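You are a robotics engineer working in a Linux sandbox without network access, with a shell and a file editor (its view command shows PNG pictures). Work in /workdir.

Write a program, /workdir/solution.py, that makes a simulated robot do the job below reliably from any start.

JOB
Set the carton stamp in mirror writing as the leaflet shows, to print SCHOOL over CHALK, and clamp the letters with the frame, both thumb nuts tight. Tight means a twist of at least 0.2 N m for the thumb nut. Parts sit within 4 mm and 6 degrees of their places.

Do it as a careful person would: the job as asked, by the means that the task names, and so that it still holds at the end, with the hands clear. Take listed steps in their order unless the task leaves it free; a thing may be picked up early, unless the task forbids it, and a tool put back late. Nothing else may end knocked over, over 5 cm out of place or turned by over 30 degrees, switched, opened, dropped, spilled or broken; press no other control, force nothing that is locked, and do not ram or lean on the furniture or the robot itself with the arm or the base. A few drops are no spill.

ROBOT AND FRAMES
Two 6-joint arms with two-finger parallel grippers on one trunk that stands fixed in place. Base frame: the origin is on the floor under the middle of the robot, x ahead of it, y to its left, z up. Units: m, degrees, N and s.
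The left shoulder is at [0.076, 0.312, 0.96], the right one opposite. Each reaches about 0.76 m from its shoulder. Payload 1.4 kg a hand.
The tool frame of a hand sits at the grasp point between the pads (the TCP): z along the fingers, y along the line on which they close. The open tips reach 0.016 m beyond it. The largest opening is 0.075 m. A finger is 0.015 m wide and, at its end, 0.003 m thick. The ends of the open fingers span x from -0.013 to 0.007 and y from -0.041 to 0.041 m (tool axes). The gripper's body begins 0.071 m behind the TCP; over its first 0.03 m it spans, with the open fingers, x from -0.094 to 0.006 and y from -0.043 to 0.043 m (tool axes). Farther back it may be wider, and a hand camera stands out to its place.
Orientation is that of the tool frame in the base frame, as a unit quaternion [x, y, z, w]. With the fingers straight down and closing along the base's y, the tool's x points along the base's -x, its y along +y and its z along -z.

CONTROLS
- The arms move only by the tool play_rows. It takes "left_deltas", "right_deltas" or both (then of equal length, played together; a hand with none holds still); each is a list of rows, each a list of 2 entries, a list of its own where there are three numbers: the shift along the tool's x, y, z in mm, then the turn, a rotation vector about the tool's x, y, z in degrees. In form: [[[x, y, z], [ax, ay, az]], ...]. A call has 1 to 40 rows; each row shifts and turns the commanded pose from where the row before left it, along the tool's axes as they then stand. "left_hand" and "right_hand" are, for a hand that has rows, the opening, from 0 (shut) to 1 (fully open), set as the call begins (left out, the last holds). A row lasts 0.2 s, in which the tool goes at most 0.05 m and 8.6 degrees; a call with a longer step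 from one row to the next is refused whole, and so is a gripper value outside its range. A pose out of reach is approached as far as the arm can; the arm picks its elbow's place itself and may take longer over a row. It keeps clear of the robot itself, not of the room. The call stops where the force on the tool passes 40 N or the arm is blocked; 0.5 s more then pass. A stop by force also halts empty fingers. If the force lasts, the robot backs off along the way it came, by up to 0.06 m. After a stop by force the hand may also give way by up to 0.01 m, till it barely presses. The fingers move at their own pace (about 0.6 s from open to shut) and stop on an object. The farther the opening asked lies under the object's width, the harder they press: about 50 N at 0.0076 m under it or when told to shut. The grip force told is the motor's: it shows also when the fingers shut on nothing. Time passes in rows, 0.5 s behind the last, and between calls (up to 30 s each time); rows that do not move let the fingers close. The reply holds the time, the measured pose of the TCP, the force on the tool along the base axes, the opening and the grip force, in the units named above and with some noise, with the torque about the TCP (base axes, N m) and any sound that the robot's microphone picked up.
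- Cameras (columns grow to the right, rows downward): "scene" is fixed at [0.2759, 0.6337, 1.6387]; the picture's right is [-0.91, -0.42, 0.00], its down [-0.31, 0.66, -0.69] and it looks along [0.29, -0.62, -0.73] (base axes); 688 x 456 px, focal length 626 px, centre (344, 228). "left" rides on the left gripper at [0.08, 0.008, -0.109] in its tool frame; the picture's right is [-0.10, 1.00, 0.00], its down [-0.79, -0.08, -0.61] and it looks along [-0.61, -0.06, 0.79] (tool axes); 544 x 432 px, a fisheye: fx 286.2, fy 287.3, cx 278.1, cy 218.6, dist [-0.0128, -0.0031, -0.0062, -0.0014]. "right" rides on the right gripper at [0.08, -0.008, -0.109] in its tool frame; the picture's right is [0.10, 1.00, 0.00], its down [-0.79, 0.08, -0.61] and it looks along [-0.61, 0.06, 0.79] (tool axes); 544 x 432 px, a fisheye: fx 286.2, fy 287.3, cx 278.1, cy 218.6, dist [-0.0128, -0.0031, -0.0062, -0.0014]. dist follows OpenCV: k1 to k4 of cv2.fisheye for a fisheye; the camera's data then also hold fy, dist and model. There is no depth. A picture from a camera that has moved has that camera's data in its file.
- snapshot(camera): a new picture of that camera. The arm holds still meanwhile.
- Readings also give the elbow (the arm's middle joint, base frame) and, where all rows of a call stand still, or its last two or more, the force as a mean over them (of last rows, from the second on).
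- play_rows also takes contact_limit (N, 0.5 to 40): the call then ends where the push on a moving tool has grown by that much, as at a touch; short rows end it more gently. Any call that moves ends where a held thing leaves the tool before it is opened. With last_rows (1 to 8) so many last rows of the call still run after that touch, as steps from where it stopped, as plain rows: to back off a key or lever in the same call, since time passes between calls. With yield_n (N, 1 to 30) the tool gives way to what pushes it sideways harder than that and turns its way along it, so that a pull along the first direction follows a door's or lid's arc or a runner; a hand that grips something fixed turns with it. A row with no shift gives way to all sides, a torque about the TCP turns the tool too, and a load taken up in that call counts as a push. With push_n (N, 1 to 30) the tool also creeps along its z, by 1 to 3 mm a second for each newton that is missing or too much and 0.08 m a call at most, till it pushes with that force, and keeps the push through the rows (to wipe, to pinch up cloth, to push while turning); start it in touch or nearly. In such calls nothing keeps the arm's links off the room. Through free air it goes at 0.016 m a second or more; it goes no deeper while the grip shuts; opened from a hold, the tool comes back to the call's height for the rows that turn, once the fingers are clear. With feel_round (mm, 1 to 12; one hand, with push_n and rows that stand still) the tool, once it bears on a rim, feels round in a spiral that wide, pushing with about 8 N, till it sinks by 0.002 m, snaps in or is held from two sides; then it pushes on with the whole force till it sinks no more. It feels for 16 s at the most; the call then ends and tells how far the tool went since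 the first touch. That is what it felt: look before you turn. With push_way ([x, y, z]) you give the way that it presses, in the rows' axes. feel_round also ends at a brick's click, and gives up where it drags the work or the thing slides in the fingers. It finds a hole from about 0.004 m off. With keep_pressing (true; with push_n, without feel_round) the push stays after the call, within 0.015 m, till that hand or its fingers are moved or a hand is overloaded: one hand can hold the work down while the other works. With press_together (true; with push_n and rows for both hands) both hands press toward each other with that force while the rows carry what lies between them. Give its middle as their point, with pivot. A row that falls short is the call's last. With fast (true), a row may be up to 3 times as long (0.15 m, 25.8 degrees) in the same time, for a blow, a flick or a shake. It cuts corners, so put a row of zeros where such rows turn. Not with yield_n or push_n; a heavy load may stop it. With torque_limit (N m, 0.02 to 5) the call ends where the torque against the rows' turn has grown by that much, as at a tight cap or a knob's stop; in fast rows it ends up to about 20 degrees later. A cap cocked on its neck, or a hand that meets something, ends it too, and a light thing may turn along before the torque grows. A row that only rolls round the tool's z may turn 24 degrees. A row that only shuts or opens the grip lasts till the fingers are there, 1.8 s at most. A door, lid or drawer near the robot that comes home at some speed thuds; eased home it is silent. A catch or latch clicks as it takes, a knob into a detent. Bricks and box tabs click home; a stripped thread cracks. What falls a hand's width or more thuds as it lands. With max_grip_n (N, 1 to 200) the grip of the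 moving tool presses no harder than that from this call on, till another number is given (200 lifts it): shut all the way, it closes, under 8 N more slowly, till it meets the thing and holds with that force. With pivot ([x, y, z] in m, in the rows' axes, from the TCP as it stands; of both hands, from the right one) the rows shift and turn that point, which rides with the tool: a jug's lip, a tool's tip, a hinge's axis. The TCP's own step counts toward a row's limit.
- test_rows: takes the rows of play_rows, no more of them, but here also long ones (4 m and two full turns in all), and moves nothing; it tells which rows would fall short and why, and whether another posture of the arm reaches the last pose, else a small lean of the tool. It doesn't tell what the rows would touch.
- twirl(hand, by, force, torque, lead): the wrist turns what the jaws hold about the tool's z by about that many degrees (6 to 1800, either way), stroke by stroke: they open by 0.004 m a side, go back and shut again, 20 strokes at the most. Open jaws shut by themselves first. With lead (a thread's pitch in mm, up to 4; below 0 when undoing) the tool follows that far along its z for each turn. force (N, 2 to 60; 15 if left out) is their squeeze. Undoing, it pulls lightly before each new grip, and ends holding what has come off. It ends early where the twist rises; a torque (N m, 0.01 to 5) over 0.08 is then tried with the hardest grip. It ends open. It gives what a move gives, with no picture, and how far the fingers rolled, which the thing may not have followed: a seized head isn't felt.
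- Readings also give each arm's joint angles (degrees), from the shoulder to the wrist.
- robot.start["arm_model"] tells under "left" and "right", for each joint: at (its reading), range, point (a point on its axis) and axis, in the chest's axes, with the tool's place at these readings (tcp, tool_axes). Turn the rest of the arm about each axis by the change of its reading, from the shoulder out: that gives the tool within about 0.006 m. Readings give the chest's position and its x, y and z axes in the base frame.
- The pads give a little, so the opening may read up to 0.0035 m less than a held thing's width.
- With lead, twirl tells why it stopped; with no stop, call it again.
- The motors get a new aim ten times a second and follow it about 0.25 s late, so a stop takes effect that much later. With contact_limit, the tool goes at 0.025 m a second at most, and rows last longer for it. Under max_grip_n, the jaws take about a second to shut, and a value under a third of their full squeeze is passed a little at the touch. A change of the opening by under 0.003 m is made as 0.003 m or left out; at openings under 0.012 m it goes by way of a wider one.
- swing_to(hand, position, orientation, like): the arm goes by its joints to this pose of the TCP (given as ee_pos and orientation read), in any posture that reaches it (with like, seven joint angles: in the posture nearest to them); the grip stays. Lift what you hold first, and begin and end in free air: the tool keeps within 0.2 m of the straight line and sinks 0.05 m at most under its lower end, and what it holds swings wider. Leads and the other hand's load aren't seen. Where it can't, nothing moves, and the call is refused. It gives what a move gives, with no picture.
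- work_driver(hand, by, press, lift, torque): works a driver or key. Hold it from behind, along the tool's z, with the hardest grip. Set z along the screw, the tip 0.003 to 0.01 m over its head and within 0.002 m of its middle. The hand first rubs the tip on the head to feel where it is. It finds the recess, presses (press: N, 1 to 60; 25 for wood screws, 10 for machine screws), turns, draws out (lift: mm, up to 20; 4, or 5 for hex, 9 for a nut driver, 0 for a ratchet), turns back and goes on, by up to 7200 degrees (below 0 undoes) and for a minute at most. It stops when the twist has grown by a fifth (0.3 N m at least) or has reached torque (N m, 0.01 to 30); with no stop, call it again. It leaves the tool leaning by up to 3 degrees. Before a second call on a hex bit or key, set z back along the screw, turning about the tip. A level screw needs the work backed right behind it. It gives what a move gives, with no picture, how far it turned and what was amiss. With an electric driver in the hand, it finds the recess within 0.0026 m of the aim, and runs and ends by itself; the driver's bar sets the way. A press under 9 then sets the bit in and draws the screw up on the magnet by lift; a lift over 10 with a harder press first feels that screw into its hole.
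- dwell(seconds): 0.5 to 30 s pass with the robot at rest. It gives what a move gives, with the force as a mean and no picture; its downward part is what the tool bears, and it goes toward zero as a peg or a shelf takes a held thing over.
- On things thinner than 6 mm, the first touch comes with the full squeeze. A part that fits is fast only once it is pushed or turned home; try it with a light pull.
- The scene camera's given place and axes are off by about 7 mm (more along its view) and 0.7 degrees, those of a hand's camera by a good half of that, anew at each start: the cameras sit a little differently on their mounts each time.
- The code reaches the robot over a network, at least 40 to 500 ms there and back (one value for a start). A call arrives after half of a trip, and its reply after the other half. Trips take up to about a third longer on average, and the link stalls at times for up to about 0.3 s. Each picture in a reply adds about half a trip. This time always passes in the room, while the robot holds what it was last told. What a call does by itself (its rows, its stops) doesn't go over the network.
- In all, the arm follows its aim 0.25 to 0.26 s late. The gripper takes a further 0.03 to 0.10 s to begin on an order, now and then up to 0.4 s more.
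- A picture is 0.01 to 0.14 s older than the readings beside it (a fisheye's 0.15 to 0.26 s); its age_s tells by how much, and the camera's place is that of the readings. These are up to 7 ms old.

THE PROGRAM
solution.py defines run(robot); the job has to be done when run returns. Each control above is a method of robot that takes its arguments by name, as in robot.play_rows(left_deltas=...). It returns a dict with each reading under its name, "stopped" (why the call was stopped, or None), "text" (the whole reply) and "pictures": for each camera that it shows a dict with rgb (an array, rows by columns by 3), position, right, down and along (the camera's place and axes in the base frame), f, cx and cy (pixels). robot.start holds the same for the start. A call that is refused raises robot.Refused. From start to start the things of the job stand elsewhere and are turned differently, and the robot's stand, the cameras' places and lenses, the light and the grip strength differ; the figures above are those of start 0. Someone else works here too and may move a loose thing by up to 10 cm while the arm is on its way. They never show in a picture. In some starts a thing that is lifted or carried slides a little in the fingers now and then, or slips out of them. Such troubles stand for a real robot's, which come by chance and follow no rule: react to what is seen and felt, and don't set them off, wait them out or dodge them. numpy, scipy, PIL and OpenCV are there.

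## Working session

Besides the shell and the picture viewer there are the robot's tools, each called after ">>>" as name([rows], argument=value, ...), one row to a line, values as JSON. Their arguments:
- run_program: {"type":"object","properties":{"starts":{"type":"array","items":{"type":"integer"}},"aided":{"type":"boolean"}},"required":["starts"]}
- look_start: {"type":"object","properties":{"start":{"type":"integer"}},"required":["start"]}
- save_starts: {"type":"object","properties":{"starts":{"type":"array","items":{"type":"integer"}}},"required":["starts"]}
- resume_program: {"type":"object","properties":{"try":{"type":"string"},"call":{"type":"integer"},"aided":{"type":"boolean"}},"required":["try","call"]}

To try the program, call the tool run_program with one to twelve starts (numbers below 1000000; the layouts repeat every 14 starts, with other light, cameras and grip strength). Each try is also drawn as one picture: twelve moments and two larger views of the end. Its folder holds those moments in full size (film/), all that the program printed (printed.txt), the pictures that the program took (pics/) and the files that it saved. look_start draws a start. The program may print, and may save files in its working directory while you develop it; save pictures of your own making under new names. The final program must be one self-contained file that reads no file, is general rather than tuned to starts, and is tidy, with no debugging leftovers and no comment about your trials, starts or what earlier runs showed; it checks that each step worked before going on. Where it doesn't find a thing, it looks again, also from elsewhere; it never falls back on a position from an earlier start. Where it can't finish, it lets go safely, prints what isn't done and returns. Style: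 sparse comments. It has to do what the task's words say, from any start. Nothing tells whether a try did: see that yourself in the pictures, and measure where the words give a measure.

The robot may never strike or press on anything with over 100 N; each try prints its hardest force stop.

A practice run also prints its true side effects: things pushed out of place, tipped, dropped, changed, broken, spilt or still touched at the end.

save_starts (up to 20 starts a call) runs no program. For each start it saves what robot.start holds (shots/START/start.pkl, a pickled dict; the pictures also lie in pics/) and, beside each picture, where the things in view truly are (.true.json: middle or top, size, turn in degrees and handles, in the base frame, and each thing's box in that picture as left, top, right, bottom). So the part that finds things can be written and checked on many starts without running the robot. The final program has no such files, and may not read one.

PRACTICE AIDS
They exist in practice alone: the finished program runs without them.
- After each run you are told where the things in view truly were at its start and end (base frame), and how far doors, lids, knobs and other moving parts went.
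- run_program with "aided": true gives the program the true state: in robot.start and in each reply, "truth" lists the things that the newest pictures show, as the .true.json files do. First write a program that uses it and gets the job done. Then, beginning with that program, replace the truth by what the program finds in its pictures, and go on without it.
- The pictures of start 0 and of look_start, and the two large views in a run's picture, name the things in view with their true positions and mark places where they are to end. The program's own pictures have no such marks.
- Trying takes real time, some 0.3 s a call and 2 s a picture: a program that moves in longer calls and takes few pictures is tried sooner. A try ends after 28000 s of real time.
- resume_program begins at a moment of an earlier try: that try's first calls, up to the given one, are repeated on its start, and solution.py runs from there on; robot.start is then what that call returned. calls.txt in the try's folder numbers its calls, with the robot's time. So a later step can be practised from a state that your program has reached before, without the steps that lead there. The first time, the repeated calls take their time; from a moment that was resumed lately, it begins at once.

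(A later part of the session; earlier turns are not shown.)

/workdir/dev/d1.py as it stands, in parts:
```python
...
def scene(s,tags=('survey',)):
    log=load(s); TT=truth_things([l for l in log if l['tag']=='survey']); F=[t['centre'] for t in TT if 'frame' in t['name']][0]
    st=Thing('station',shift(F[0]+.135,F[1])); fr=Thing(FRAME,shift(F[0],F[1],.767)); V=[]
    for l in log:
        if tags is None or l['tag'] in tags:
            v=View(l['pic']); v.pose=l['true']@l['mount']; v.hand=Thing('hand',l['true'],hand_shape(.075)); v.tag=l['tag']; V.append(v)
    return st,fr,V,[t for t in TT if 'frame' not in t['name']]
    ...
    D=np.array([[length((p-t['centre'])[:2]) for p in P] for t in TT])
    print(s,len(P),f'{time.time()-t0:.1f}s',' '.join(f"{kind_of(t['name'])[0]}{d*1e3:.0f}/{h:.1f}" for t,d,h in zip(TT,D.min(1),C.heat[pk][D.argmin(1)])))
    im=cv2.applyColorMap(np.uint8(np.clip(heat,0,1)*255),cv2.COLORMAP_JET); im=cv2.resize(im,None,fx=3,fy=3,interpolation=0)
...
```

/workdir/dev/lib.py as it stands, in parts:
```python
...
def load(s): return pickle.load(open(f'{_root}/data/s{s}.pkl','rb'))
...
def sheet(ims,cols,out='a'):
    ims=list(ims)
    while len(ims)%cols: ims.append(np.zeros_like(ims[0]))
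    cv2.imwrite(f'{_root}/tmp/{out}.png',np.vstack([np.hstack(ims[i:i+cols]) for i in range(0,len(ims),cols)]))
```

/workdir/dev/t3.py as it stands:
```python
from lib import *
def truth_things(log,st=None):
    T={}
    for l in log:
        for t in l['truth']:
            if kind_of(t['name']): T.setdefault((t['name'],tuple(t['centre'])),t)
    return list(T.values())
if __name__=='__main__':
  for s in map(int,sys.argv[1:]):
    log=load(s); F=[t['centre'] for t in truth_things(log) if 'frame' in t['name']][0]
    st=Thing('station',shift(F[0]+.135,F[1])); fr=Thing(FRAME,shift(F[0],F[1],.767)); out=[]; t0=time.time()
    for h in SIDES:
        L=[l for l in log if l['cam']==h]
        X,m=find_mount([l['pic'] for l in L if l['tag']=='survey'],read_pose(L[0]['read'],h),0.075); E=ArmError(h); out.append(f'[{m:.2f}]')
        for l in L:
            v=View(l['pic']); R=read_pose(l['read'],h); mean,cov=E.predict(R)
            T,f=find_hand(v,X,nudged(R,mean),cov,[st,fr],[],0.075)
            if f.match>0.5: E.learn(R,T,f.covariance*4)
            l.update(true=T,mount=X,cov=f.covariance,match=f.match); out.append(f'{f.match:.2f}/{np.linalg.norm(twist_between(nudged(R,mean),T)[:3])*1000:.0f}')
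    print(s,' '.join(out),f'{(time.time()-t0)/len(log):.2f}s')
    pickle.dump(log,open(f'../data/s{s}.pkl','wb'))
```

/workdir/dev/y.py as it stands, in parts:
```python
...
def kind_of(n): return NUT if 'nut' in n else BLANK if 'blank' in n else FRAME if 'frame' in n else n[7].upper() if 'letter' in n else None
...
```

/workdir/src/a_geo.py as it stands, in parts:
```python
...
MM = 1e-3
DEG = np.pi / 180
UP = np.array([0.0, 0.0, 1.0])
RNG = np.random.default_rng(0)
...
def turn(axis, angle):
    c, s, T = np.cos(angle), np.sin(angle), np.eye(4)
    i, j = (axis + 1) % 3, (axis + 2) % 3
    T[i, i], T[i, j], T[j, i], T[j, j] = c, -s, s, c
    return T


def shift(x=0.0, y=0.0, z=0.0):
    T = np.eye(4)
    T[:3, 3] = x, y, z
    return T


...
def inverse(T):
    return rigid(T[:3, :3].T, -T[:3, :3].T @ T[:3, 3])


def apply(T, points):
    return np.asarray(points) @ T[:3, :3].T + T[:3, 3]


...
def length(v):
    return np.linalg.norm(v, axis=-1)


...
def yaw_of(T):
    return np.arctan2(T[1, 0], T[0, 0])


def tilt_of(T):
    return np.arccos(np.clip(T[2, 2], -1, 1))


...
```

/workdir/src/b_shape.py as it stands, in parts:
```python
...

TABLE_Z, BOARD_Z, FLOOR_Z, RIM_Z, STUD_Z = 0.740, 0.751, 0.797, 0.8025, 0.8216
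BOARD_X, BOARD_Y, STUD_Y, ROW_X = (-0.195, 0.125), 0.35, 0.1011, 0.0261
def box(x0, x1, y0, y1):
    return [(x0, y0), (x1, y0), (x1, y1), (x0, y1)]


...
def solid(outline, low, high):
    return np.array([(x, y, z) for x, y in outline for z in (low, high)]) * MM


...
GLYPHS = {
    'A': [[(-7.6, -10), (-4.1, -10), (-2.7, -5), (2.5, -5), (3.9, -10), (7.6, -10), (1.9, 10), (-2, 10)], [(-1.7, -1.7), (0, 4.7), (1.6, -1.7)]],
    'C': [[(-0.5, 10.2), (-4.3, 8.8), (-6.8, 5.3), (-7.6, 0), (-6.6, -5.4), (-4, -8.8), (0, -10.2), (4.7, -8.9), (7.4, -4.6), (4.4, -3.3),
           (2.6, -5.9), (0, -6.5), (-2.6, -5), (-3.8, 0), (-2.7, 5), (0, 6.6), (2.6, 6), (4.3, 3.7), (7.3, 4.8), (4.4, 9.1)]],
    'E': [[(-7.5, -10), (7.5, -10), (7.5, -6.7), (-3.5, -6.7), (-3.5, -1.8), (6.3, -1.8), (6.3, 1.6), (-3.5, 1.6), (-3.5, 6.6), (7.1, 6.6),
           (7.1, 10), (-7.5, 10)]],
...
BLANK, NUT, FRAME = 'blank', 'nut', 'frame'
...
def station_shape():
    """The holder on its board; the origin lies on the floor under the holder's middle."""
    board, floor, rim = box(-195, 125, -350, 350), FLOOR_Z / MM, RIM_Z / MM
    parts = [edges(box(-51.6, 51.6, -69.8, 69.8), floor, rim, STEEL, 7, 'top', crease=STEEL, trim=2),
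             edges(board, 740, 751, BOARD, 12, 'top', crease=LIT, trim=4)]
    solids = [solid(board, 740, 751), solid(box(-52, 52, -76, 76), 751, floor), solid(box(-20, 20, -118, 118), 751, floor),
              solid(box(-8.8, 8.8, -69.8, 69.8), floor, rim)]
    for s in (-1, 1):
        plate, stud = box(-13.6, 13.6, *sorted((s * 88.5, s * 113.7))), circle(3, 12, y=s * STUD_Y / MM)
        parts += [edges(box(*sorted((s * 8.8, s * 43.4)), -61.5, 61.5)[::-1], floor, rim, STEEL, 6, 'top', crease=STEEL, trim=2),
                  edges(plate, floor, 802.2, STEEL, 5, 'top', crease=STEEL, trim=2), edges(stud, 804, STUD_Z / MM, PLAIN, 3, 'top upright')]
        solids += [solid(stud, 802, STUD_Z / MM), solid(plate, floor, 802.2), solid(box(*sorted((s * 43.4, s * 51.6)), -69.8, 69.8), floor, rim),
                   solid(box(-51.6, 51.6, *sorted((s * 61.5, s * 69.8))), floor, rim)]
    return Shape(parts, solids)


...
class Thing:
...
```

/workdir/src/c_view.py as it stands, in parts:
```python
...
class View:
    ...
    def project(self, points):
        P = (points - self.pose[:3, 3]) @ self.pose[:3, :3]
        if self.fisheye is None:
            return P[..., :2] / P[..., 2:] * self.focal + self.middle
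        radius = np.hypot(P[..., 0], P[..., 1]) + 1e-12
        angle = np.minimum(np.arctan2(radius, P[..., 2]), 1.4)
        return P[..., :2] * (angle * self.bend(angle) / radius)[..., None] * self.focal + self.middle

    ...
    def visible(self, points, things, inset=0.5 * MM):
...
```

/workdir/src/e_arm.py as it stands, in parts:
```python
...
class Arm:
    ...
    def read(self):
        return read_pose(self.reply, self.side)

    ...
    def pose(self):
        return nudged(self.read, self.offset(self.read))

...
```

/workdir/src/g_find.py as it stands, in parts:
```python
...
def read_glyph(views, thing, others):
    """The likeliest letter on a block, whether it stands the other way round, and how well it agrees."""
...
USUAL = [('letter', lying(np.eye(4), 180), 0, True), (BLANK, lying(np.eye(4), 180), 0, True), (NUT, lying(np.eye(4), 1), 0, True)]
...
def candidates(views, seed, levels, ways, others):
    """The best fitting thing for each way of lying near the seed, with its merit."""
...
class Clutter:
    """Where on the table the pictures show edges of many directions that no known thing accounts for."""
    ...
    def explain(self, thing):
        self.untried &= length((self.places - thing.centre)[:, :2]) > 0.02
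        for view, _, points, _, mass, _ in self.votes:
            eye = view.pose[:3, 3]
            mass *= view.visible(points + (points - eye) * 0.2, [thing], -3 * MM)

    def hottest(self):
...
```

View /workdir/start0/pics/000_scene.png

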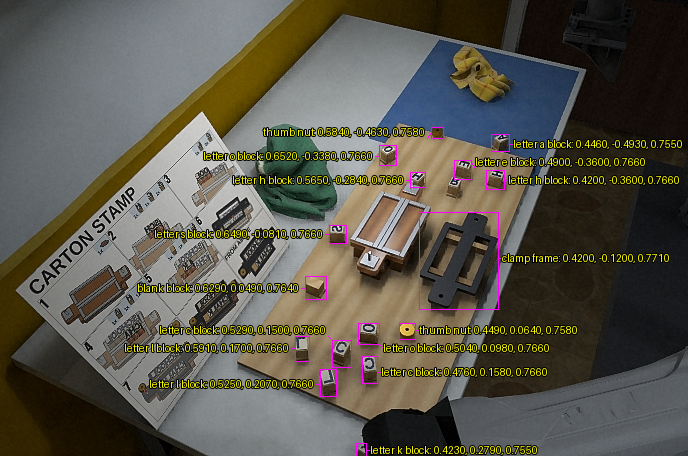

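```bash
cd /workdir && cat >> src/g_find.py <<'EOF'


def views_of(point, views, others, count=4):
    near = sorted(views, key=lambda view: length(view.pose[:3, 3] - point))
    return [view for view in near if length(view.pose[:3, 3] - point) < 0.42 and view.visible(point[None] + 0.01 * UP, others)[0]][:count]


def levels_at(point, station):
    x, y, _ = apply(inverse(station.pose), point)
    inward = min(x - BOARD_X[0], BOARD_X[1] - x, BOARD_Y - abs(y))
    return [BOARD_Z] * int(inward > -0.012) + [TABLE_Z] * int(inward < 0.02)
EOF
cat > dev/d2.py <<'EOF'
from d1 import *
for s in map(int,sys.argv[1:]):
    st,fr,V,TT=scene(s); t0=time.time(); known=[st,fr]; C=Clutter(V,st,known); print('==',s,len(TT))
    while True:
        seed,heat=C.hottest()
        if heat<.35: break
        W=views_of(seed,V,known); lv=levels_at(seed,st); t1=time.time()
        if not W: continue
        F=candidates(W,seed,lv,USUAL,known); m,t=max(F,key=lambda f:f[0])
        tr=min(TT,key=lambda u:length((u['centre']-t.centre)[:2])); d=(tr['centre']-t.centre)*1e3
        by={k:max(f[0] for f in F if f[1].kind==k) for k in ('letter',BLANK,NUT)}
        o=f"h{heat:.2f} n{len(W)} {t.kind} "+' '.join(f'{x:.2f}' for x in by.values())
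        if t.kind=='letter':
            g,turned,ag=read_glyph(W,t,known); a=np.sort(ag.max(1)); o+=f' {g} {a[-1]:.2f} {a[-2]:.2f} flip{abs(np.diff(ag[list(GLYPHS).index(g)])[0]):.2f}'
            if turned: t.pose=t.pose@turn(2,np.pi)
        o+=f" | {kind_of(tr['name'])} tilt{tr['tilt']} {d.round(0)} yaw{(tr['yaw']+90-yaw_of(t.pose)/DEG+180)%360-180:.0f} seed{length((tr['centre']-seed)[:2])*1e3:.0f}" if length(d)<30 else ' | -'
        print(o,f'{time.time()-t1:.1f}s')
        if m>.45: known.append(t); C.explain(t)
    print(f'{time.time()-t0:.1f}s')
EOF
cd dev; export OMP_NUM_THREADS=1 OPENBLAS_NUM_THREADS=1; python d2.py 9 8
```

```text
== 9 16
h1.51 n3 letter 0.68 0.63 0.42 O 0.96 0.81 flip0.00 | O tilt0 [ 0. -1.  0.] yaw-1 seed7 0.3s
h1.40 n4 letter 0.71 0.63 0.34 E 0.97 0.68 flip0.48 | E tilt0 [-0.  0.  1.] yaw0 seed1 0.2s
h1.40 n2 letter 0.76 0.69 0.36 O 0.97 0.82 flip0.00 | O tilt0 [ 0. -0.  0.] yaw-1 seed5 0.1s
h1.36 n4 letter 0.74 0.69 0.34 R 0.97 0.66 flip0.51 | R tilt0 [0. 0. 0.] yaw-0 seed6 0.2s
h1.33 n4 letter 0.76 0.68 0.36 S 0.95 0.64 flip0.04 | S tilt0 [-0.  0. -0.] yaw1 seed10 0.2s
h1.32 n2 letter 0.74 0.65 0.29 H 0.97 0.64 flip0.01 | H tilt0 [1. 0. 0.] yaw1 seed8 0.1s
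h1.32 n4 letter 0.78 0.71 0.30 C 0.95 0.79 flip0.32 | C tilt0 [-0. -0.  0.] yaw-0 seed4 0.2s
h1.29 n4 blank 0.60 0.65 0.34 | A tilt0 [-0.  0.  2.] yaw-0 seed9 0.2s
h1.27 n2 blank 0.60 0.69 0.35 | L tilt0 [-0. -1.  2.] yaw-180 seed15 0.1s
h1.23 n4 letter 0.80 0.72 0.28 C 0.95 0.79 flip0.38 | C tilt0 [ 0. -0.  0.] yaw-1 seed8 0.2s
h1.21 n2 nut 0.28 0.37 0.74 | nut tilt0 [ 0.  0. -0.] yaw-100 seed5 0.1s
h1.18 n4 blank 0.58 0.81 0.36 | blank tilt0 [-0. -0.  0.] yaw-180 seed15 0.3s
h1.17 n2 nut 0.24 0.39 0.83 | nut tilt0 [ 0. -1. -0.] yaw-0 seed5 0.1s
h1.13 n4 letter 0.76 0.69 0.32 H 0.96 0.65 flip0.01 | H tilt0 [-0.  0.  0.] yaw0 seed9 0.2s
h0.87 n2 blank 0.46 0.50 0.27 | L tilt0 [-3.  3.  2.] yaw-179 seed18 0.1s
h0.87 n4 letter 0.76 0.53 0.38 K 0.93 0.59 flip0.72 | K tilt0 [-0.  0.  0.] yaw1 seed16 0.2s
h0.84 n1 blank 0.38 0.52 0.34 | - 0.1s
h0.75 n2 blank 0.30 0.39 0.22 | - 0.2s
h0.73 n2 blank 0.28 0.36 0.24 | - 0.1s
h0.70 n1 letter 0.42 0.34 0.31 A 0.00 0.00 flip0.00 | - 0.0s
h0.69 n4 blank 0.29 0.46 0.37 | - 0.2s
h0.65 n2 blank 0.26 0.36 0.21 | - 0.1s
h0.64 n3 blank 0.41 0.56 0.38 | - 0.2s
h0.64 n2 blank 0.33 0.38 0.36 | - 0.2s
h0.63 n2 blank 0.21 0.29 0.23 | - 0.1s
h0.63 n3 nut 0.29 0.41 0.45 | - 0.3s
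h0.62 n2 blank 0.26 0.30 0.23 | - 0.1s
h0.61 n3 blank 0.19 0.31 0.27 | - 0.3s
h0.61 n3 blank 0.39 0.47 0.36 | - 0.1s
h0.60 n2 blank 0.38 0.40 0.32 | - 0.2s
h0.59 n1 blank 0.29 0.42 0.27 | - 0.0s
h0.59 n2 blank 0.24 0.32 0.28 | - 0.1s
h0.58 n2 blank 0.24 0.37 0.35 | - 0.2s
h0.58 n2 blank 0.30 0.35 0.21 | - 0.2s
h0.57 n4 blank 0.26 0.29 0.29 | - 0.2s
h0.57 n3 blank 0.39 0.51 0.33 | - 0.1s
h0.56 n2 blank 0.26 0.35 0.21 | - 0.1s
h0.55 n2 blank 0.21 0.28 0.25 | - 0.1s
h0.55 n1 blank 0.41 0.46 0.28 | - 0.1s
h0.55 n4 nut 0.23 0.32 0.33 | - 0.2s
h0.54 n1 nut 0.17 0.28 0.35 | L tilt0 [ 12. -14.   7.] yaw-91 seed33 0.0s
h0.52 n2 blank 0.28 0.36 0.14 | - 0.1s
h0.52 n1 blank 0.22 0.39 0.31 | - 0.0s
h0.52 n1 letter 0.42 0.35 0.33 A 0.00 0.00 flip0.00 | - 0.0s
h0.52 n2 blank 0.17 0.28 0.25 | - 0.2s
h0.51 n1 blank 0.35 0.38 0.36 | - 0.1s
h0.51 n2 blank 0.30 0.42 0.22 | nut tilt0 [15. 22.  5.] yaw-99 seed30 0.2s
h0.50 n4 blank 0.29 0.37 0.28 | - 0.2s
h0.49 n2 blank 0.28 0.37 0.19 | - 0.1s
h0.49 n4 blank 0.25 0.33 0.30 | - 0.2s
h0.49 n1 blank 0.26 0.41 0.31 | - 0.0s
h0.49 n1 blank 0.32 0.40 0.31 | - 0.0s
h0.49 n2 blank 0.31 0.43 0.36 | nut tilt0 [16.  0.  5.] yaw85 seed23 0.2s
h0.49 n2 blank 0.18 0.25 0.13 | - 0.2s
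h0.48 n2 blank 0.20 0.34 0.21 | - 0.1s
h0.48 n2 blank 0.26 0.36 0.21 | - 0.1s
h0.48 n1 blank 0.28 0.42 0.20 | - 0.0s
h0.47 n2 blank 0.29 0.35 0.20 | - 0.1s
h0.46 n1 blank 0.32 0.33 0.26 | - 0.0s
h0.46 n2 blank 0.32 0.39 0.23 | - 0.1s
h0.46 n1 blank 0.28 0.42 0.24 | - 0.1s
h0.46 n2 nut 0.22 0.28 0.28 | - 0.2s
h0.46 n2 nut 0.22 0.27 0.33 | - 0.2s
h0.46 n2 blank 0.46 0.52 0.24 | - 0.1s
h0.46 n3 blank 0.27 0.41 0.36 | - 0.3s
h0.45 n4 nut 0.27 0.41 0.45 | - 0.2s
h0.45 n2 blank 0.30 0.37 0.20 | - 0.1s
h0.45 n3 nut 0.20 0.19 0.27 | - 0.3s
h0.44 n4 blank 0.25 0.29 0.24 | - 0.2s
h0.44 n2 blank 0.32 0.32 0.26 | - 0.2s
h0.43 n2 blank 0.31 0.32 0.19 | nut tilt0 [ 16. -25.   5.] yaw91 seed30 0.2s
h0.43 n1 blank 0.26 0.38 0.18 | - 0.0s
h0.43 n1 blank 0.32 0.43 0.20 | - 0.0s
h0.43 n1 blank 0.26 0.33 0.23 | - 0.1s
h0.43 n2 blank 0.32 0.37 0.21 | - 0.2s
h0.42 n2 blank 0.36 0.39 0.20 | - 0.2s
h0.42 n1 blank 0.36 0.40 0.21 | - 0.0s
h0.41 n3 blank 0.37 0.46 0.21 | - 0.3s
h0.41 n2 blank 0.35 0.41 0.38 | L tilt0 [ 7. -1.  2.] yaw157 seed20 0.1s
h0.41 n2 nut 0.26 0.38 0.39 | - 0.2s
h0.40 n2 blank 0.19 0.25 0.24 | - 0.2s
h0.40 n2 blank 0.35 0.41 0.21 | - 0.2s
h0.40 n2 nut 0.31 0.35 0.40 | - 0.1s
h0.40 n4 blank 0.24 0.29 0.26 | - 0.2s
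h0.40 n4 blank 0.33 0.36 0.34 | - 0.2s
h0.40 n2 blank 0.48 0.57 0.12 | - 0.1s
h0.40 n4 blank 0.24 0.30 0.28 | - 0.2s
h0.39 n2 blank 0.55 0.58 0.20 | - 0.1s
h0.39 n1 blank 0.30 0.38 0.29 | - 0.0s
h0.39 n1 blank 0.23 0.33 0.22 | - 0.0s
h0.39 n2 blank 0.27 0.37 0.20 | - 0.1s
h0.39 n2 blank 0.19 0.30 0.21 | L tilt0 [16. 23.  2.] yaw-163 seed26 0.1s
h0.38 n1 blank 0.23 0.32 0.29 | - 0.0s
h0.38 n2 nut 0.22 0.26 0.30 | nut tilt0 [ 8. -9. -0.] yaw0 seed24 0.1s
h0.38 n3 blank 0.29 0.38 0.25 | - 0.1s
h0.38 n2 blank 0.34 0.39 0.20 | - 0.2s
h0.38 n3 nut 0.24 0.31 0.34 | - 0.3s
h0.37 n4 nut 0.12 0.19 0.20 | - 0.2s
h0.37 n1 blank 0.29 0.37 0.25 | - 0.0s
h0.37 n2 letter 0.26 0.19 0.16 R 0.29 0.28 flip0.06 | - 0.2s
h0.37 n2 blank 0.17 0.28 0.25 | - 0.2s
h0.37 n4 blank 0.29 0.34 0.33 | - 0.2s
h0.37 n1 blank 0.06 0.49 0.22 | - 0.0s
h0.37 n4 nut 0.35 0.39 0.41 | - 0.2s
h0.37 n4 blank 0.29 0.33 0.29 | - 0.2s
h0.36 n2 blank 0.29 0.33 0.15 | - 0.1s
h0.36 n2 blank 0.32 0.37 0.23 | - 0.1s
h0.36 n1 blank 0.25 0.33 0.23 | - 0.1s
h0.36 n3 blank 0.41 0.54 0.47 | - 0.3s
h0.36 n3 blank 0.18 0.20 0.17 | - 0.3s
h0.35 n4 nut 0.27 0.31 0.34 | C tilt0 [10. -9.  8.] yaw148 seed26 0.2s
h0.35 n1 blank 0.48 0.59 0.38 | - 0.0s
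18.5s
== 8 16
h1.44 n4 letter 0.68 0.57 0.31 E 0.96 0.68 flip0.49 | E tilt0 [0. 0. 0.] yaw0 seed5 0.1s
h1.44 n4 letter 0.76 0.68 0.33 C 0.97 0.80 flip0.36 | C tilt0 [ 0. -0.  0.] yaw1 seed1 0.2s
h1.39 n2 letter 0.67 0.56 0.35 O 0.97 0.82 flip0.00 | O tilt0 [ 0. -0.  0.] yaw-0 seed8 0.1s
h1.33 n4 letter 0.68 0.62 0.28 R 0.97 0.66 flip0.51 | R tilt0 [0. 0. 0.] yaw-0 seed6 0.2s
h1.28 n4 letter 0.69 0.56 0.34 O 0.97 0.81 flip0.00 | O tilt0 [-0.  0.  0.] yaw0 seed7 0.1s
h1.26 n2 nut 0.32 0.32 0.36 | A tilt19 [ 3. -4. 13.] yaw-55 seed1 0.1s
h1.22 n2 letter 0.65 0.56 0.33 H 0.97 0.62 flip0.00 | H tilt0 [1. 0. 0.] yaw-0 seed5 0.1s
h1.22 n4 letter 0.75 0.65 0.32 C 0.96 0.79 flip0.36 | C tilt0 [-0. -0.  0.] yaw0 seed16 0.1s
h1.21 n2 blank 0.32 0.41 0.38 | A tilt19 [ 4. -1.  7.] yaw-167 seed17 0.2s
h1.20 n3 letter 0.71 0.68 0.42 L 0.96 0.59 flip1.19 | L tilt0 [-0. -0.  0.] yaw-0 seed10 0.1s
h1.20 n4 nut 0.23 0.32 0.80 | nut tilt0 [-0.  0. -0.] yaw77 seed5 0.3s
h1.17 n4 letter 0.70 0.64 0.29 L 0.97 0.62 flip1.19 | L tilt0 [-0. -0.  1.] yaw-0 seed4 0.1s
h1.15 n3 nut 0.28 0.41 0.80 | nut tilt0 [-0. -1. -0.] yaw94 seed9 0.2s
h1.12 n1 blank 0.35 0.48 0.18 | K tilt90 [-2.  1. -3.] yaw90 seed11 0.0s
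h1.12 n4 letter 0.72 0.64 0.25 H 0.94 0.62 flip0.00 | H tilt0 [-0.  0.  0.] yaw-0 seed11 0.2s
h1.07 n4 blank 0.37 0.40 0.37 | S tilt0 [-9. -0.  3.] yaw-3 seed22 0.3s
h1.07 n1 blank 0.51 0.61 0.34 | - 0.0s
h1.07 n2 nut 0.30 0.38 0.42 | A tilt19 [ 2. -2. 12.] yaw-55 seed15 0.2s
h1.03 n3 blank 0.26 0.36 0.29 | A tilt19 [-3.  4.  7.] yaw-172 seed17 0.1s
h0.93 n2 blank 0.20 0.31 0.31 | A tilt19 [15. -9.  7.] yaw-65 seed31 0.2s
h0.93 n3 blank 0.29 0.41 0.37 | S tilt0 [-15. -10.  13.] yaw-1 seed23 0.2s
h0.92 n2 blank 0.32 0.37 0.26 | A tilt19 [2. 3. 7.] yaw-167 seed18 0.1s
h0.92 n1 blank 0.34 0.37 0.26 | - 0.1s
h0.90 n3 blank 0.53 0.68 0.27 | blank tilt0 [ 0. -0.  0.] yaw180 seed10 0.1s
h0.88 n4 letter 0.59 0.49 0.37 S 0.86 0.60 flip0.02 | S tilt0 [0. 0. 0.] yaw0 seed7 0.2s
h0.88 n2 blank 0.32 0.46 0.31 | A tilt19 [ 4. -1.  7.] yaw-166 seed18 0.1s
h0.83 n1 blank 0.38 0.50 0.28 | - 0.0s
h0.78 n1 blank 0.32 0.39 0.25 | K tilt90 [ 8.  4. -3.] yaw105 seed21 0.0s
h0.74 n2 blank 0.31 0.44 0.22 | - 0.2s
h0.70 n2 blank 0.19 0.24 0.20 | - 0.1s
h0.69 n2 blank 0.32 0.55 0.26 | - 0.1s
h0.67 n4 blank 0.34 0.44 0.30 | - 0.1s
h0.65 n1 blank 0.31 0.33 0.29 | K tilt90 [24. 12. -3.] yaw108 seed36 0.1s
h0.64 n3 blank 0.26 0.36 0.27 | - 0.3s
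h0.63 n1 blank 0.25 0.32 0.19 | - 0.0s
h0.63 n1 blank 0.25 0.36 0.21 | - 0.1s
h0.61 n1 blank 0.53 0.67 0.40 | - 0.0s
h0.61 n1 blank 0.34 0.47 0.28 | - 0.0s
h0.60 n1 blank 0.33 0.35 0.26 | - 0.1s
h0.59 n2 letter 0.36 0.34 0.21 R 0.22 0.22 flip0.28 | - 0.2s
h0.58 n1 blank 0.36 0.47 0.27 | - 0.1s
h0.58 n3 blank 0.23 0.29 0.17 | - 0.3s
h0.57 n3 blank 0.32 0.51 0.27 | - 0.1s
h0.57 n3 blank 0.30 0.39 0.21 | - 0.1s
h0.57 n2 blank 0.31 0.40 0.20 | - 0.1s
h0.56 n2 blank 0.28 0.42 0.21 | - 0.1s
h0.56 n2 blank 0.19 0.28 0.22 | - 0.1s
h0.55 n4 blank 0.14 0.26 0.22 | - 0.3s
h0.55 n3 blank 0.18 0.25 0.21 | - 0.2s
h0.55 n4 blank 0.19 0.34 0.25 | - 0.2s
h0.54 n2 blank 0.30 0.39 0.24 | - 0.1s
h0.54 n2 blank 0.27 0.38 0.32 | - 0.2s
h0.53 n3 blank 0.29 0.41 0.27 | - 0.2s
h0.52 n3 blank 0.18 0.33 0.29 | - 0.3s
h0.52 n2 blank 0.36 0.37 0.25 | - 0.2s
h0.52 n2 blank 0.23 0.29 0.23 | - 0.1s
h0.51 n4 blank 0.24 0.39 0.35 | - 0.2s
h0.51 n3 blank 0.19 0.25 0.15 | A tilt19 [-14.  -6.   7.] yaw-153 seed20 0.1s
h0.50 n2 blank 0.26 0.31 0.14 | - 0.1s
h0.50 n4 nut 0.23 0.35 0.37 | nut tilt0 [ 5.  4. 11.] yaw76 seed20 0.4s
h0.49 n3 nut 0.17 0.23 0.24 | A tilt19 [-6. 16. 13.] yaw-54 seed30 0.1s
h0.49 n3 blank 0.25 0.34 0.30 | - 0.3s
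h0.49 n2 blank 0.31 0.40 0.23 | - 0.1s
h0.49 n2 blank 0.23 0.33 0.23 | - 0.2s
h0.48 n3 blank 0.27 0.35 0.24 | - 0.2s
h0.48 n4 nut 0.22 0.23 0.24 | - 0.2s
h0.47 n2 blank 0.24 0.35 0.33 | - 0.2s
h0.47 n2 blank 0.27 0.43 0.21 | - 0.2s
h0.47 n3 blank 0.16 0.20 0.18 | A tilt19 [-14.  14.   7.] yaw179 seed30 0.2s
h0.46 n1 nut 0.18 0.29 0.34 | K tilt90 [ 14. -11.   2.] yaw-151 seed27 0.1s
h0.45 n1 blank 0.44 0.55 0.22 | - 0.0s
h0.45 n1 blank 0.24 0.30 0.22 | - 0.0s
h0.45 n1 blank 0.42 0.54 0.35 | - 0.0s
h0.44 n4 blank 0.28 0.34 0.22 | - 0.1s
h0.44 n1 blank 0.27 0.28 0.21 | - 0.0s
h0.44 n2 blank 0.28 0.37 0.24 | - 0.1s
h0.44 n4 blank 0.25 0.30 0.27 | - 0.2s
h0.43 n2 blank 0.33 0.40 0.33 | K tilt90 [-7. 20. -3.] yaw-150 seed27 0.2s
h0.43 n2 blank 0.29 0.36 0.20 | - 0.2s
h0.43 n2 blank 0.35 0.41 0.24 | - 0.1s
h0.43 n4 blank 0.18 0.24 0.21 | - 0.2s
h0.43 n4 blank 0.20 0.24 0.20 | - 0.2s
h0.43 n3 blank 0.27 0.37 0.28 | nut tilt0 [11. -5. -6.] yaw-52 seed25 0.3s
h0.42 n1 blank 0.32 0.48 0.22 | - 0.1s
h0.41 n3 blank 0.28 0.36 0.32 | - 0.3s
h0.41 n3 blank 0.34 0.35 0.27 | - 0.1s
h0.41 n3 blank 0.33 0.35 0.21 | - 0.1s
h0.41 n2 blank 0.26 0.31 0.23 | - 0.2s
h0.40 n4 nut 0.24 0.29 0.33 | - 0.2s
h0.40 n2 blank 0.22 0.34 0.25 | nut tilt0 [21.  4.  5.] yaw-17 seed32 0.2s
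h0.40 n2 blank 0.37 0.43 0.36 | - 0.2s
h0.40 n2 blank 0.25 0.28 0.20 | - 0.1s
h0.40 n3 blank 0.31 0.39 0.27 | - 0.3s
h0.40 n2 blank 0.31 0.36 0.21 | - 0.1s
h0.40 n2 blank 0.23 0.29 0.19 | - 0.1s
h0.40 n3 blank 0.30 0.37 0.23 | - 0.2s
h0.40 n3 blank 0.26 0.34 0.23 | - 0.3s
h0.40 n4 blank 0.32 0.45 0.41 | - 0.2s
h0.40 n2 blank 0.22 0.27 0.27 | - 0.2s
h0.39 n3 blank 0.33 0.44 0.42 | - 0.3s
h0.39 n1 blank 0.33 0.37 0.36 | K tilt90 [ 14. -25.  -3.] yaw95 seed23 0.1s
h0.39 n4 blank 0.30 0.46 0.33 | - 0.2s
h0.39 n4 blank 0.26 0.29 0.19 | - 0.2s
h0.39 n3 blank 0.31 0.40 0.24 | - 0.2s
h0.39 n3 nut 0.24 0.31 0.31 | - 0.1s
h0.39 n2 blank 0.24 0.31 0.21 | - 0.1s
h0.38 n2 blank 0.21 0.31 0.20 | - 0.2s
h0.38 n3 nut 0.15 0.14 0.23 | - 0.3s
h0.38 n2 blank 0.25 0.27 0.19 | - 0.1s
h0.38 n3 nut 0.24 0.34 0.38 | - 0.3s
h0.38 n1 blank 0.29 0.40 0.26 | - 0.1s
h0.38 n2 blank 0.31 0.34 0.19 | - 0.2s
h0.38 n3 blank 0.22 0.35 0.21 | - 0.2s
h0.37 n3 letter 0.29 0.25 0.23 L 0.10 -0.02 flip0.23 | - 0.3s
h0.37 n2 blank 0.27 0.31 0.16 | - 0.1s
h0.36 n2 blank 0.34 0.35 0.22 | - 0.2s
h0.36 n3 nut 0.19 0.27 0.29 | - 0.3s
h0.35 n3 nut 0.12 0.16 0.18 | A tilt19 [-10.  24.  12.] yaw-55 seed37 0.1s
h0.35 n2 blank 0.19 0.30 0.19 | - 0.1s
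h0.35 n4 blank 0.18 0.23 0.18 | A tilt19 [-12. -12.  -4.] yaw-54 seed30 0.3s
21.8s
```

```bash
cd /workdir/dev; export OMP_NUM_THREADS=1 OPENBLAS_NUM_THREADS=1; python - <<'EOF'
from lib import *
log=pickle.load(open('/workdir/runs/014_start9/log.pkl','rb'))
print([(i,l['tag']) for i,l in enumerate(log)])
for s in (1,2,5,8,12,13):
    print(s,[(l['tag'],l['cam'][0],round(l['match'],2)) for l in load(s) if l['tag']!='survey'])
EOF
ls ../runs/014_start9/film; cat top.py
```

```text
[(0, ''), (1, ''), (2, ''), (3, 'pick'), (4, 'frame'), (5, 'frame'), (6, 'frame'), (7, 'frame'), (8, 'frame'), (9, 'frame'), (10, 'frame'), (11, 'frame'), (12, 'frame'), (13, 'frame'), (14, 'frame')]
1 [('blank block', 'l', np.float64(0.56)), ('blank block', 'l', np.float64(0.68)), ('blank block', 'l', np.float64(0.7)), ('thumb nut', 'l', np.float64(0.64)), ('thumb nut', 'l', np.float64(0.74)), ('thumb nut', 'l', np.float64(0.72)), ('thumb nut', 'r', np.float64(0.85)), ('thumb nut', 'r', np.float64(0.78)), ('thumb nut', 'r', np.float64(0.74))]
2 [('letter c block', 'l', np.float64(0.77)), ('letter c block', 'l', np.float64(0.72)), ('letter c block', 'l', np.float64(0.72)), ('blank block', 'l', np.float64(0.6)), ('blank block', 'l', np.float64(0.66)), ('blank block', 'l', np.float64(0.71))]
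5 [('letter l block', 'l', np.float64(0.71)), ('letter l block', 'l', np.float64(0.81)), ('letter l block', 'l', np.float64(0.86)), ('letter k block', 'l', np.float64(0.7)), ('letter k block', 'l', np.float64(0.84)), ('letter k block', 'l', np.float64(0.78)), ('blank block', 'l', np.float64(0.7)), ('blank block', 'l', np.float64(0.74)), ('blank block', 'l', np.float64(0.69))]
8 [('letter a block', 'r', np.float64(0.85)), ('letter a block', 'r', np.float64(0.87)), ('letter a block', 'r', np.float64(0.68)), ('letter k block', 'l', np.float64(0.74)), ('letter k block', 'l', np.float64(0.72)), ('letter k block', 'l', np.float64(0.81)), ('blank block', 'l', np.float64(0.73)), ('blank block', 'l', np.float64(0.71)), ('blank block', 'l', np.float64(0.64))]
12 [('blank block', 'l', np.float64(0.69)), ('blank block', 'l', np.float64(0.81)), ('blank block', 'l', np.float64(0.74)), ('thumb nut', 'l', np.float64(0.69)), ('thumb nut', 'l', np.float64(0.75)), ('thumb nut', 'l', np.float64(0.59)), ('thumb nut', 'r', np.float64(0.82)), ('thumb nut', 'r', np.float64(0.82)), ('thumb nut', 'r', np.float64(0.64))]
13 [('blank block', 'l', np.float64(0.8)), ('blank block', 'l', np.float64(0.79)), ('blank block', 'l', np.float64(0.74)), ('thumb nut', 'l', np.float64(0.77)), ('thumb nut', 'l', np.float64(0.64)), ('thumb nut', 'l', np.float64(0.76)), ('thumb nut', 'r', np.float64(0.8)), ('thumb nut', 'r', np.float64(0.77)), ('thumb nut', 'r', np.float64(0.69))]
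00_0s.png
01_30s.png
02_62s.png
03_96s.png
04_123s.png
05_165s.png
06_214s.png
07_273s.png
08_344s.png
09_462s.png
10_579s.png
11_682s.png
from lib import *
ims=[]
for s in map(int,sys.argv[1:]):
    st=pickle.load(open(f'../shots/{s}/start.pkl','rb')); v=View(st['pictures']['scene'])
    import json
    F=[t['centre'] for t in json.load(open(f'../shots/{s}/pics/000_scene.true.json'))['things'] if 'frame' in t['name']][0]
    S=np.array([F[0]+.135,F[1]])
    xs=np.linspace(.45,-.35,400); ys=np.linspace(.65,-.65,650)
    P=np.stack(np.broadcast_arrays(S[0]+xs[:,None],S[1]+ys[None],.74),-1)
    im=cv2.remap(v.rgb[:,:,::-1].copy(),v.project(P).astype(np.float32),None,cv2.INTER_LINEAR)
    im=np.clip(im*(110/im.mean()),0,255).astype(np.uint8)
    for x in np.arange(-.3,.45,.1): cv2.line(im,(0,int((.45-x)*500)),(12,int((.45-x)*500)),(0,0,255)); cv2.putText(im,f'{x:.1f}',(14,int((.45-x)*500)+4),0,.35,(0,0,255))
    for y in np.arange(-.6,.65,.1): cv2.putText(im,f'|{y:.1f}',(int((.65-y)*500),12),0,.35,(0,0,255))
    cv2.putText(im,str(s),(5,390),0,.8,(0,255,255),2); ims.append(im)
sheet(ims,2)
```

```bash
cd /workdir/dev; export OMP_NUM_THREADS=1 OPENBLAS_NUM_THREADS=1; python - <<'EOF'
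from lib import *
log=pickle.load(open('/workdir/runs/014_start9/log.pkl','rb'))
ims=[]
for i in (5,6,14):
    l=log[i]; v=View(l['pic']); v.pose=l['true']@l['mount']; st=[p for k,p in l['things'] if k=='station'][0]
    xs=np.linspace(.13,-.22,525); ys=np.linspace(.16,-.16,480)
    P=np.stack(np.broadcast_arrays(st[0,3]+xs[:,None],st[1,3]+ys[None],.767),-1)
    im=cv2.remap(v.rgb[:,:,::-1].copy(),v.project(P).astype(np.float32),None,cv2.INTER_LINEAR)
    for x in np.arange(-.2,.13,.02): cv2.putText(im,f'-{x*1e3:.0f}',(0,int((.13-x)*1500)+4),0,.35,(0,0,255))
    for y in np.arange(-.14,.16,.02): cv2.putText(im,f'|{y*1e3:.0f}',(int((.16-y)*1500),520),0,.3,(0,0,255))
    ims.append(im)
sheet(ims,3)
EOF
```

```text
(no output)
```

View /workdir/tmp/a.png

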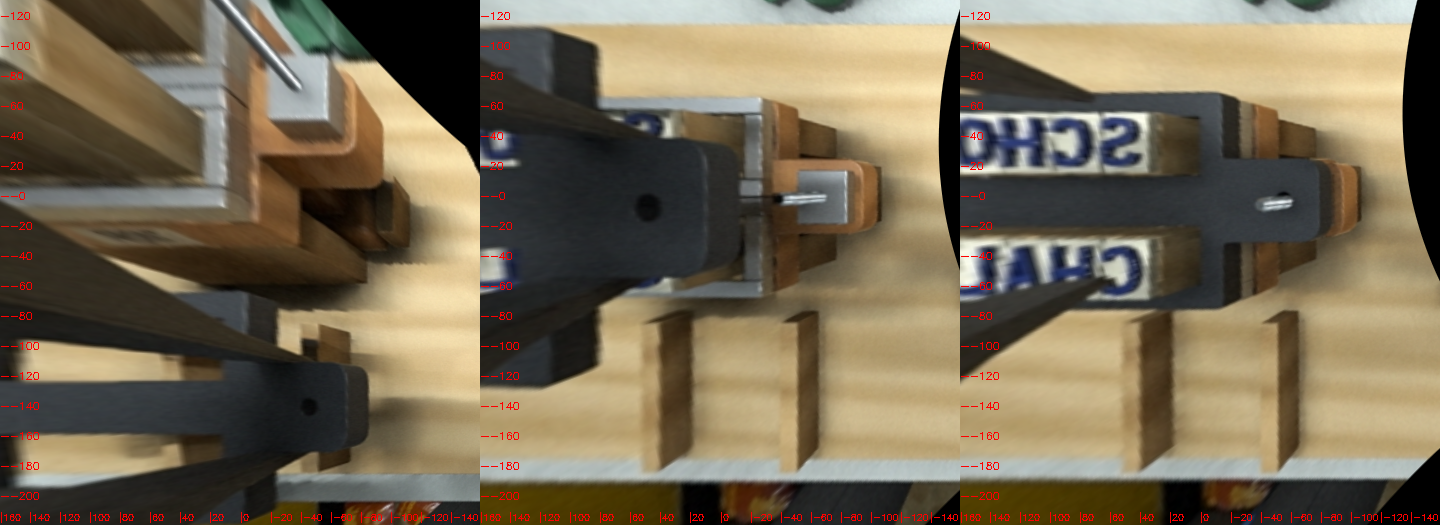

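View /workdir/runs/014_start9/film/11_682s.png

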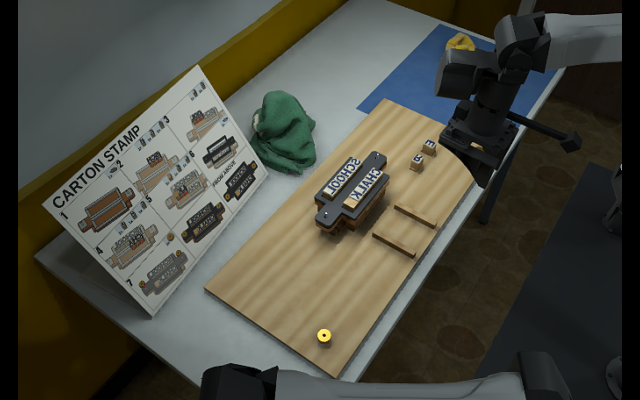

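```bash
cd /workdir && python - <<'EOF'
import re
p='src/b_shape.py'; s=open(p).read()
s=s.replace("""                   solid(box(-51.6, 51.6, *sorted((s * 61.5, s * 69.8))), floor, rim)]""","""                   solid(box(-51.6, 51.6, *sorted((s * 61.5, s * 69.8))), floor, rim),
                   solid(box(-186, -84, *sorted((s * 40, s * 51))), 751, REST_Z / MM)]""")
s=s.replace("TABLE_Z, BOARD_Z, FLOOR_Z, RIM_Z, STUD_Z = 0.740, 0.751, 0.797, 0.8025, 0.8216","TABLE_Z, BOARD_Z, REST_Z, FLOOR_Z, RIM_Z, STUD_Z = 0.740, 0.751, 0.767, 0.797, 0.8025, 0.8216")
open(p,'w').write(s)
EOF
cat > dev/d3.py <<'EOF'
from d1 import *
for s in map(int,sys.argv[1:]):
    st,fr,V,TT=scene(s,None); known=[st,fr]+[Thing(kind_of(t['name']),shift(*t['centre'][:2],t['foot_top_z'][0])@turn(2,(t['yaw']+90)*DEG)) for t in TT if t['tilt']<3]
    for tr in TT:
        if tr['tilt']<3: continue
      
        for only in (0,1):
            seed=np.array(tr['centre'])+np.r_[RNG.normal(size=2)*.005,0]; t1=time.time()
            W=views_of(seed,[v for v in V if v.tag=='survey' or only],known,3); lv=levels_at(seed,st)
            if not W: continue
            F=sorted(candidates(W,seed,lv,USUAL,known)+candidates(W,seed,lv,UNUSUAL,known),key=lambda f:-f[0])
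            print(s,kind_of(tr['name']),tr['tilt'],len(W),[round(length(w.pose[:3,3]-seed)*100) for w in W],'|',' | '.join(f"{t.kind} {m:.2f} t{tilt_of(t.pose)/DEG:.0f} d{length(t.centre-tr['centre'])*1e3:.0f}" for m,t in F[:5]),f'{time.time()-t1:.1f}s')
EOF
cd dev; export OMP_NUM_THREADS=1 OPENBLAS_NUM_THREADS=1; python d3.py 1 2 4 5 7 8 12 13
```

```text
1 nut 90 3 [25, 32, 33] | nut 0.62 t90 d1 | nut 0.61 t90 d1 | nut 0.61 t87 d1 | nut 0.57 t82 d2 | nut 0.53 t92 d6 5.2s
1 nut 90 3 [20, 21, 22] | nut 0.66 t90 d1 | nut 0.64 t90 d1 | nut 0.64 t90 d1 | nut 0.60 t86 d1 | nut 0.41 t45 d1 5.7s
1 nut 52 2 [30, 32] | nut 0.65 t53 d1 | nut 0.65 t53 d1 | nut 0.65 t53 d1 | nut 0.47 t93 d9 | blank 0.42 t0 d4 3.9s
1 nut 52 3 [22, 22, 22] | nut 0.65 t53 d0 | nut 0.64 t53 d0 | nut 0.64 t53 d0 | nut 0.41 t39 d1 | nut 0.37 t90 d3 5.7s
2 C 90 2 [29, 29] | blank 0.73 t90 d2 | blank 0.73 t90 d2 | letter 0.65 t90 d1 | letter 0.58 t88 d3 | blank 0.57 t88 d3 3.3s
2 C 90 3 [21, 21, 21] | blank 0.74 t90 d2 | blank 0.74 t90 d2 | blank 0.72 t89 d2 | blank 0.72 t89 d2 | letter 0.60 t90 d0 4.8s
4 blank 90 3 [23, 31, 31] | blank 0.73 t90 d1 | blank 0.73 t90 d1 | blank 0.72 t89 d1 | blank 0.72 t89 d1 | blank 0.71 t89 d1 5.0s
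4 blank 90 3 [18, 19, 22] | blank 0.78 t90 d1 | blank 0.77 t89 d1 | blank 0.76 t89 d1 | blank 0.76 t89 d1 | blank 0.76 t89 d1 4.8s
5 L 90 1 [28] | blank 0.83 t89 d4 | letter 0.76 t89 d3 | blank 0.74 t90 d3 | blank 0.74 t90 d3 | letter 0.73 t89 d4 1.7s
5 L 90 3 [21, 21, 21] | blank 0.80 t90 d3 | blank 0.80 t90 d3 | blank 0.78 t90 d3 | blank 0.78 t90 d3 | blank 0.78 t90 d3 4.0s
5 K 90 3 [29, 32, 38] | blank 0.82 t89 d2 | blank 0.82 t89 d2 | blank 0.81 t89 d2 | blank 0.81 t89 d3 | blank 0.81 t89 d2 5.0s
5 K 90 3 [21, 21, 21] | blank 0.80 t90 d2 | blank 0.80 t90 d2 | blank 0.79 t90 d2 | blank 0.78 t90 d2 | blank 0.78 t90 d2 4.9s
7 K 99 3 [27, 27, 34] | blank 0.80 t98 d2 | blank 0.80 t98 d2 | letter 0.67 t98 d1 | letter 0.67 t98 d1 | blank 0.62 t12 d3 4.1s
7 K 99 3 [21, 22, 22] | blank 0.68 t98 d3 | blank 0.68 t98 d3 | letter 0.54 t98 d1 | letter 0.54 t98 d1 | letter 0.52 t98 d1 4.8s
8 A 19 3 [24, 29, 33] | blank 0.67 t99 d1 | blank 0.66 t99 d0 | blank 0.62 t18 d2 | blank 0.59 t89 d2 | blank 0.57 t160 d1 4.5s
8 A 19 3 [21, 21, 21] | blank 0.51 t105 d0 | blank 0.51 t103 d1 | blank 0.46 t142 d1 | blank 0.45 t152 d2 | letter 0.44 t18 d0 4.9s
8 K 90 2 [28, 31] | blank 0.73 t90 d2 | letter 0.68 t90 d0 | letter 0.67 t90 d0 | blank 0.54 t90 d1 | letter 0.52 t90 d4 2.9s
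8 K 90 3 [21, 21, 21] | blank 0.67 t87 d2 | blank 0.66 t90 d2 | letter 0.52 t88 d1 | letter 0.51 t90 d0 | blank 0.50 t90 d2 4.8s
12 blank 27 3 [27, 27, 34] | blank 0.61 t122 d2 | blank 0.60 t149 d1 | blank 0.60 t99 d4 | blank 0.59 t99 d4 | blank 0.58 t149 d1 4.9s
12 blank 27 3 [21, 22, 22] | blank 0.72 t28 d1 | blank 0.55 t153 d2 | blank 0.54 t153 d2 | blank 0.54 t152 d2 | blank 0.54 t153 d2 4.7s
12 nut 90 2 [26, 29] | nut 0.66 t89 d1 | nut 0.64 t90 d1 | blank 0.54 t0 d7 | blank 0.51 t98 d6 | nut 0.49 t90 d6 2.5s
12 nut 90 3 [20, 21, 21] | nut 0.72 t91 d1 | nut 0.72 t91 d1 | nut 0.71 t91 d1 | blank 0.36 t0 d3 | nut 0.36 t151 d5 4.9s
13 blank 22 2 [25, 31] | blank 0.78 t24 d1 | blank 0.77 t24 d1 | blank 0.77 t24 d1 | letter 0.52 t24 d3 | letter 0.52 t24 d3 3.2s
13 blank 22 3 [21, 22, 22] | blank 0.72 t23 d1 | blank 0.71 t23 d1 | blank 0.71 t23 d1 | letter 0.50 t23 d2 | letter 0.50 t23 d2 5.0s
13 nut 180 3 [26, 32, 32] | nut 0.69 t179 d1 | nut 0.69 t179 d1 | nut 0.69 t180 d1 | nut 0.68 t179 d1 | nut 0.67 t179 d1 4.8s
13 nut 180 3 [19, 20, 20] | nut 0.69 t179 d1 | nut 0.69 t180 d1 | nut 0.68 t179 d1 | nut 0.67 t179 d1 | nut 0.67 t179 d1 4.8s
```

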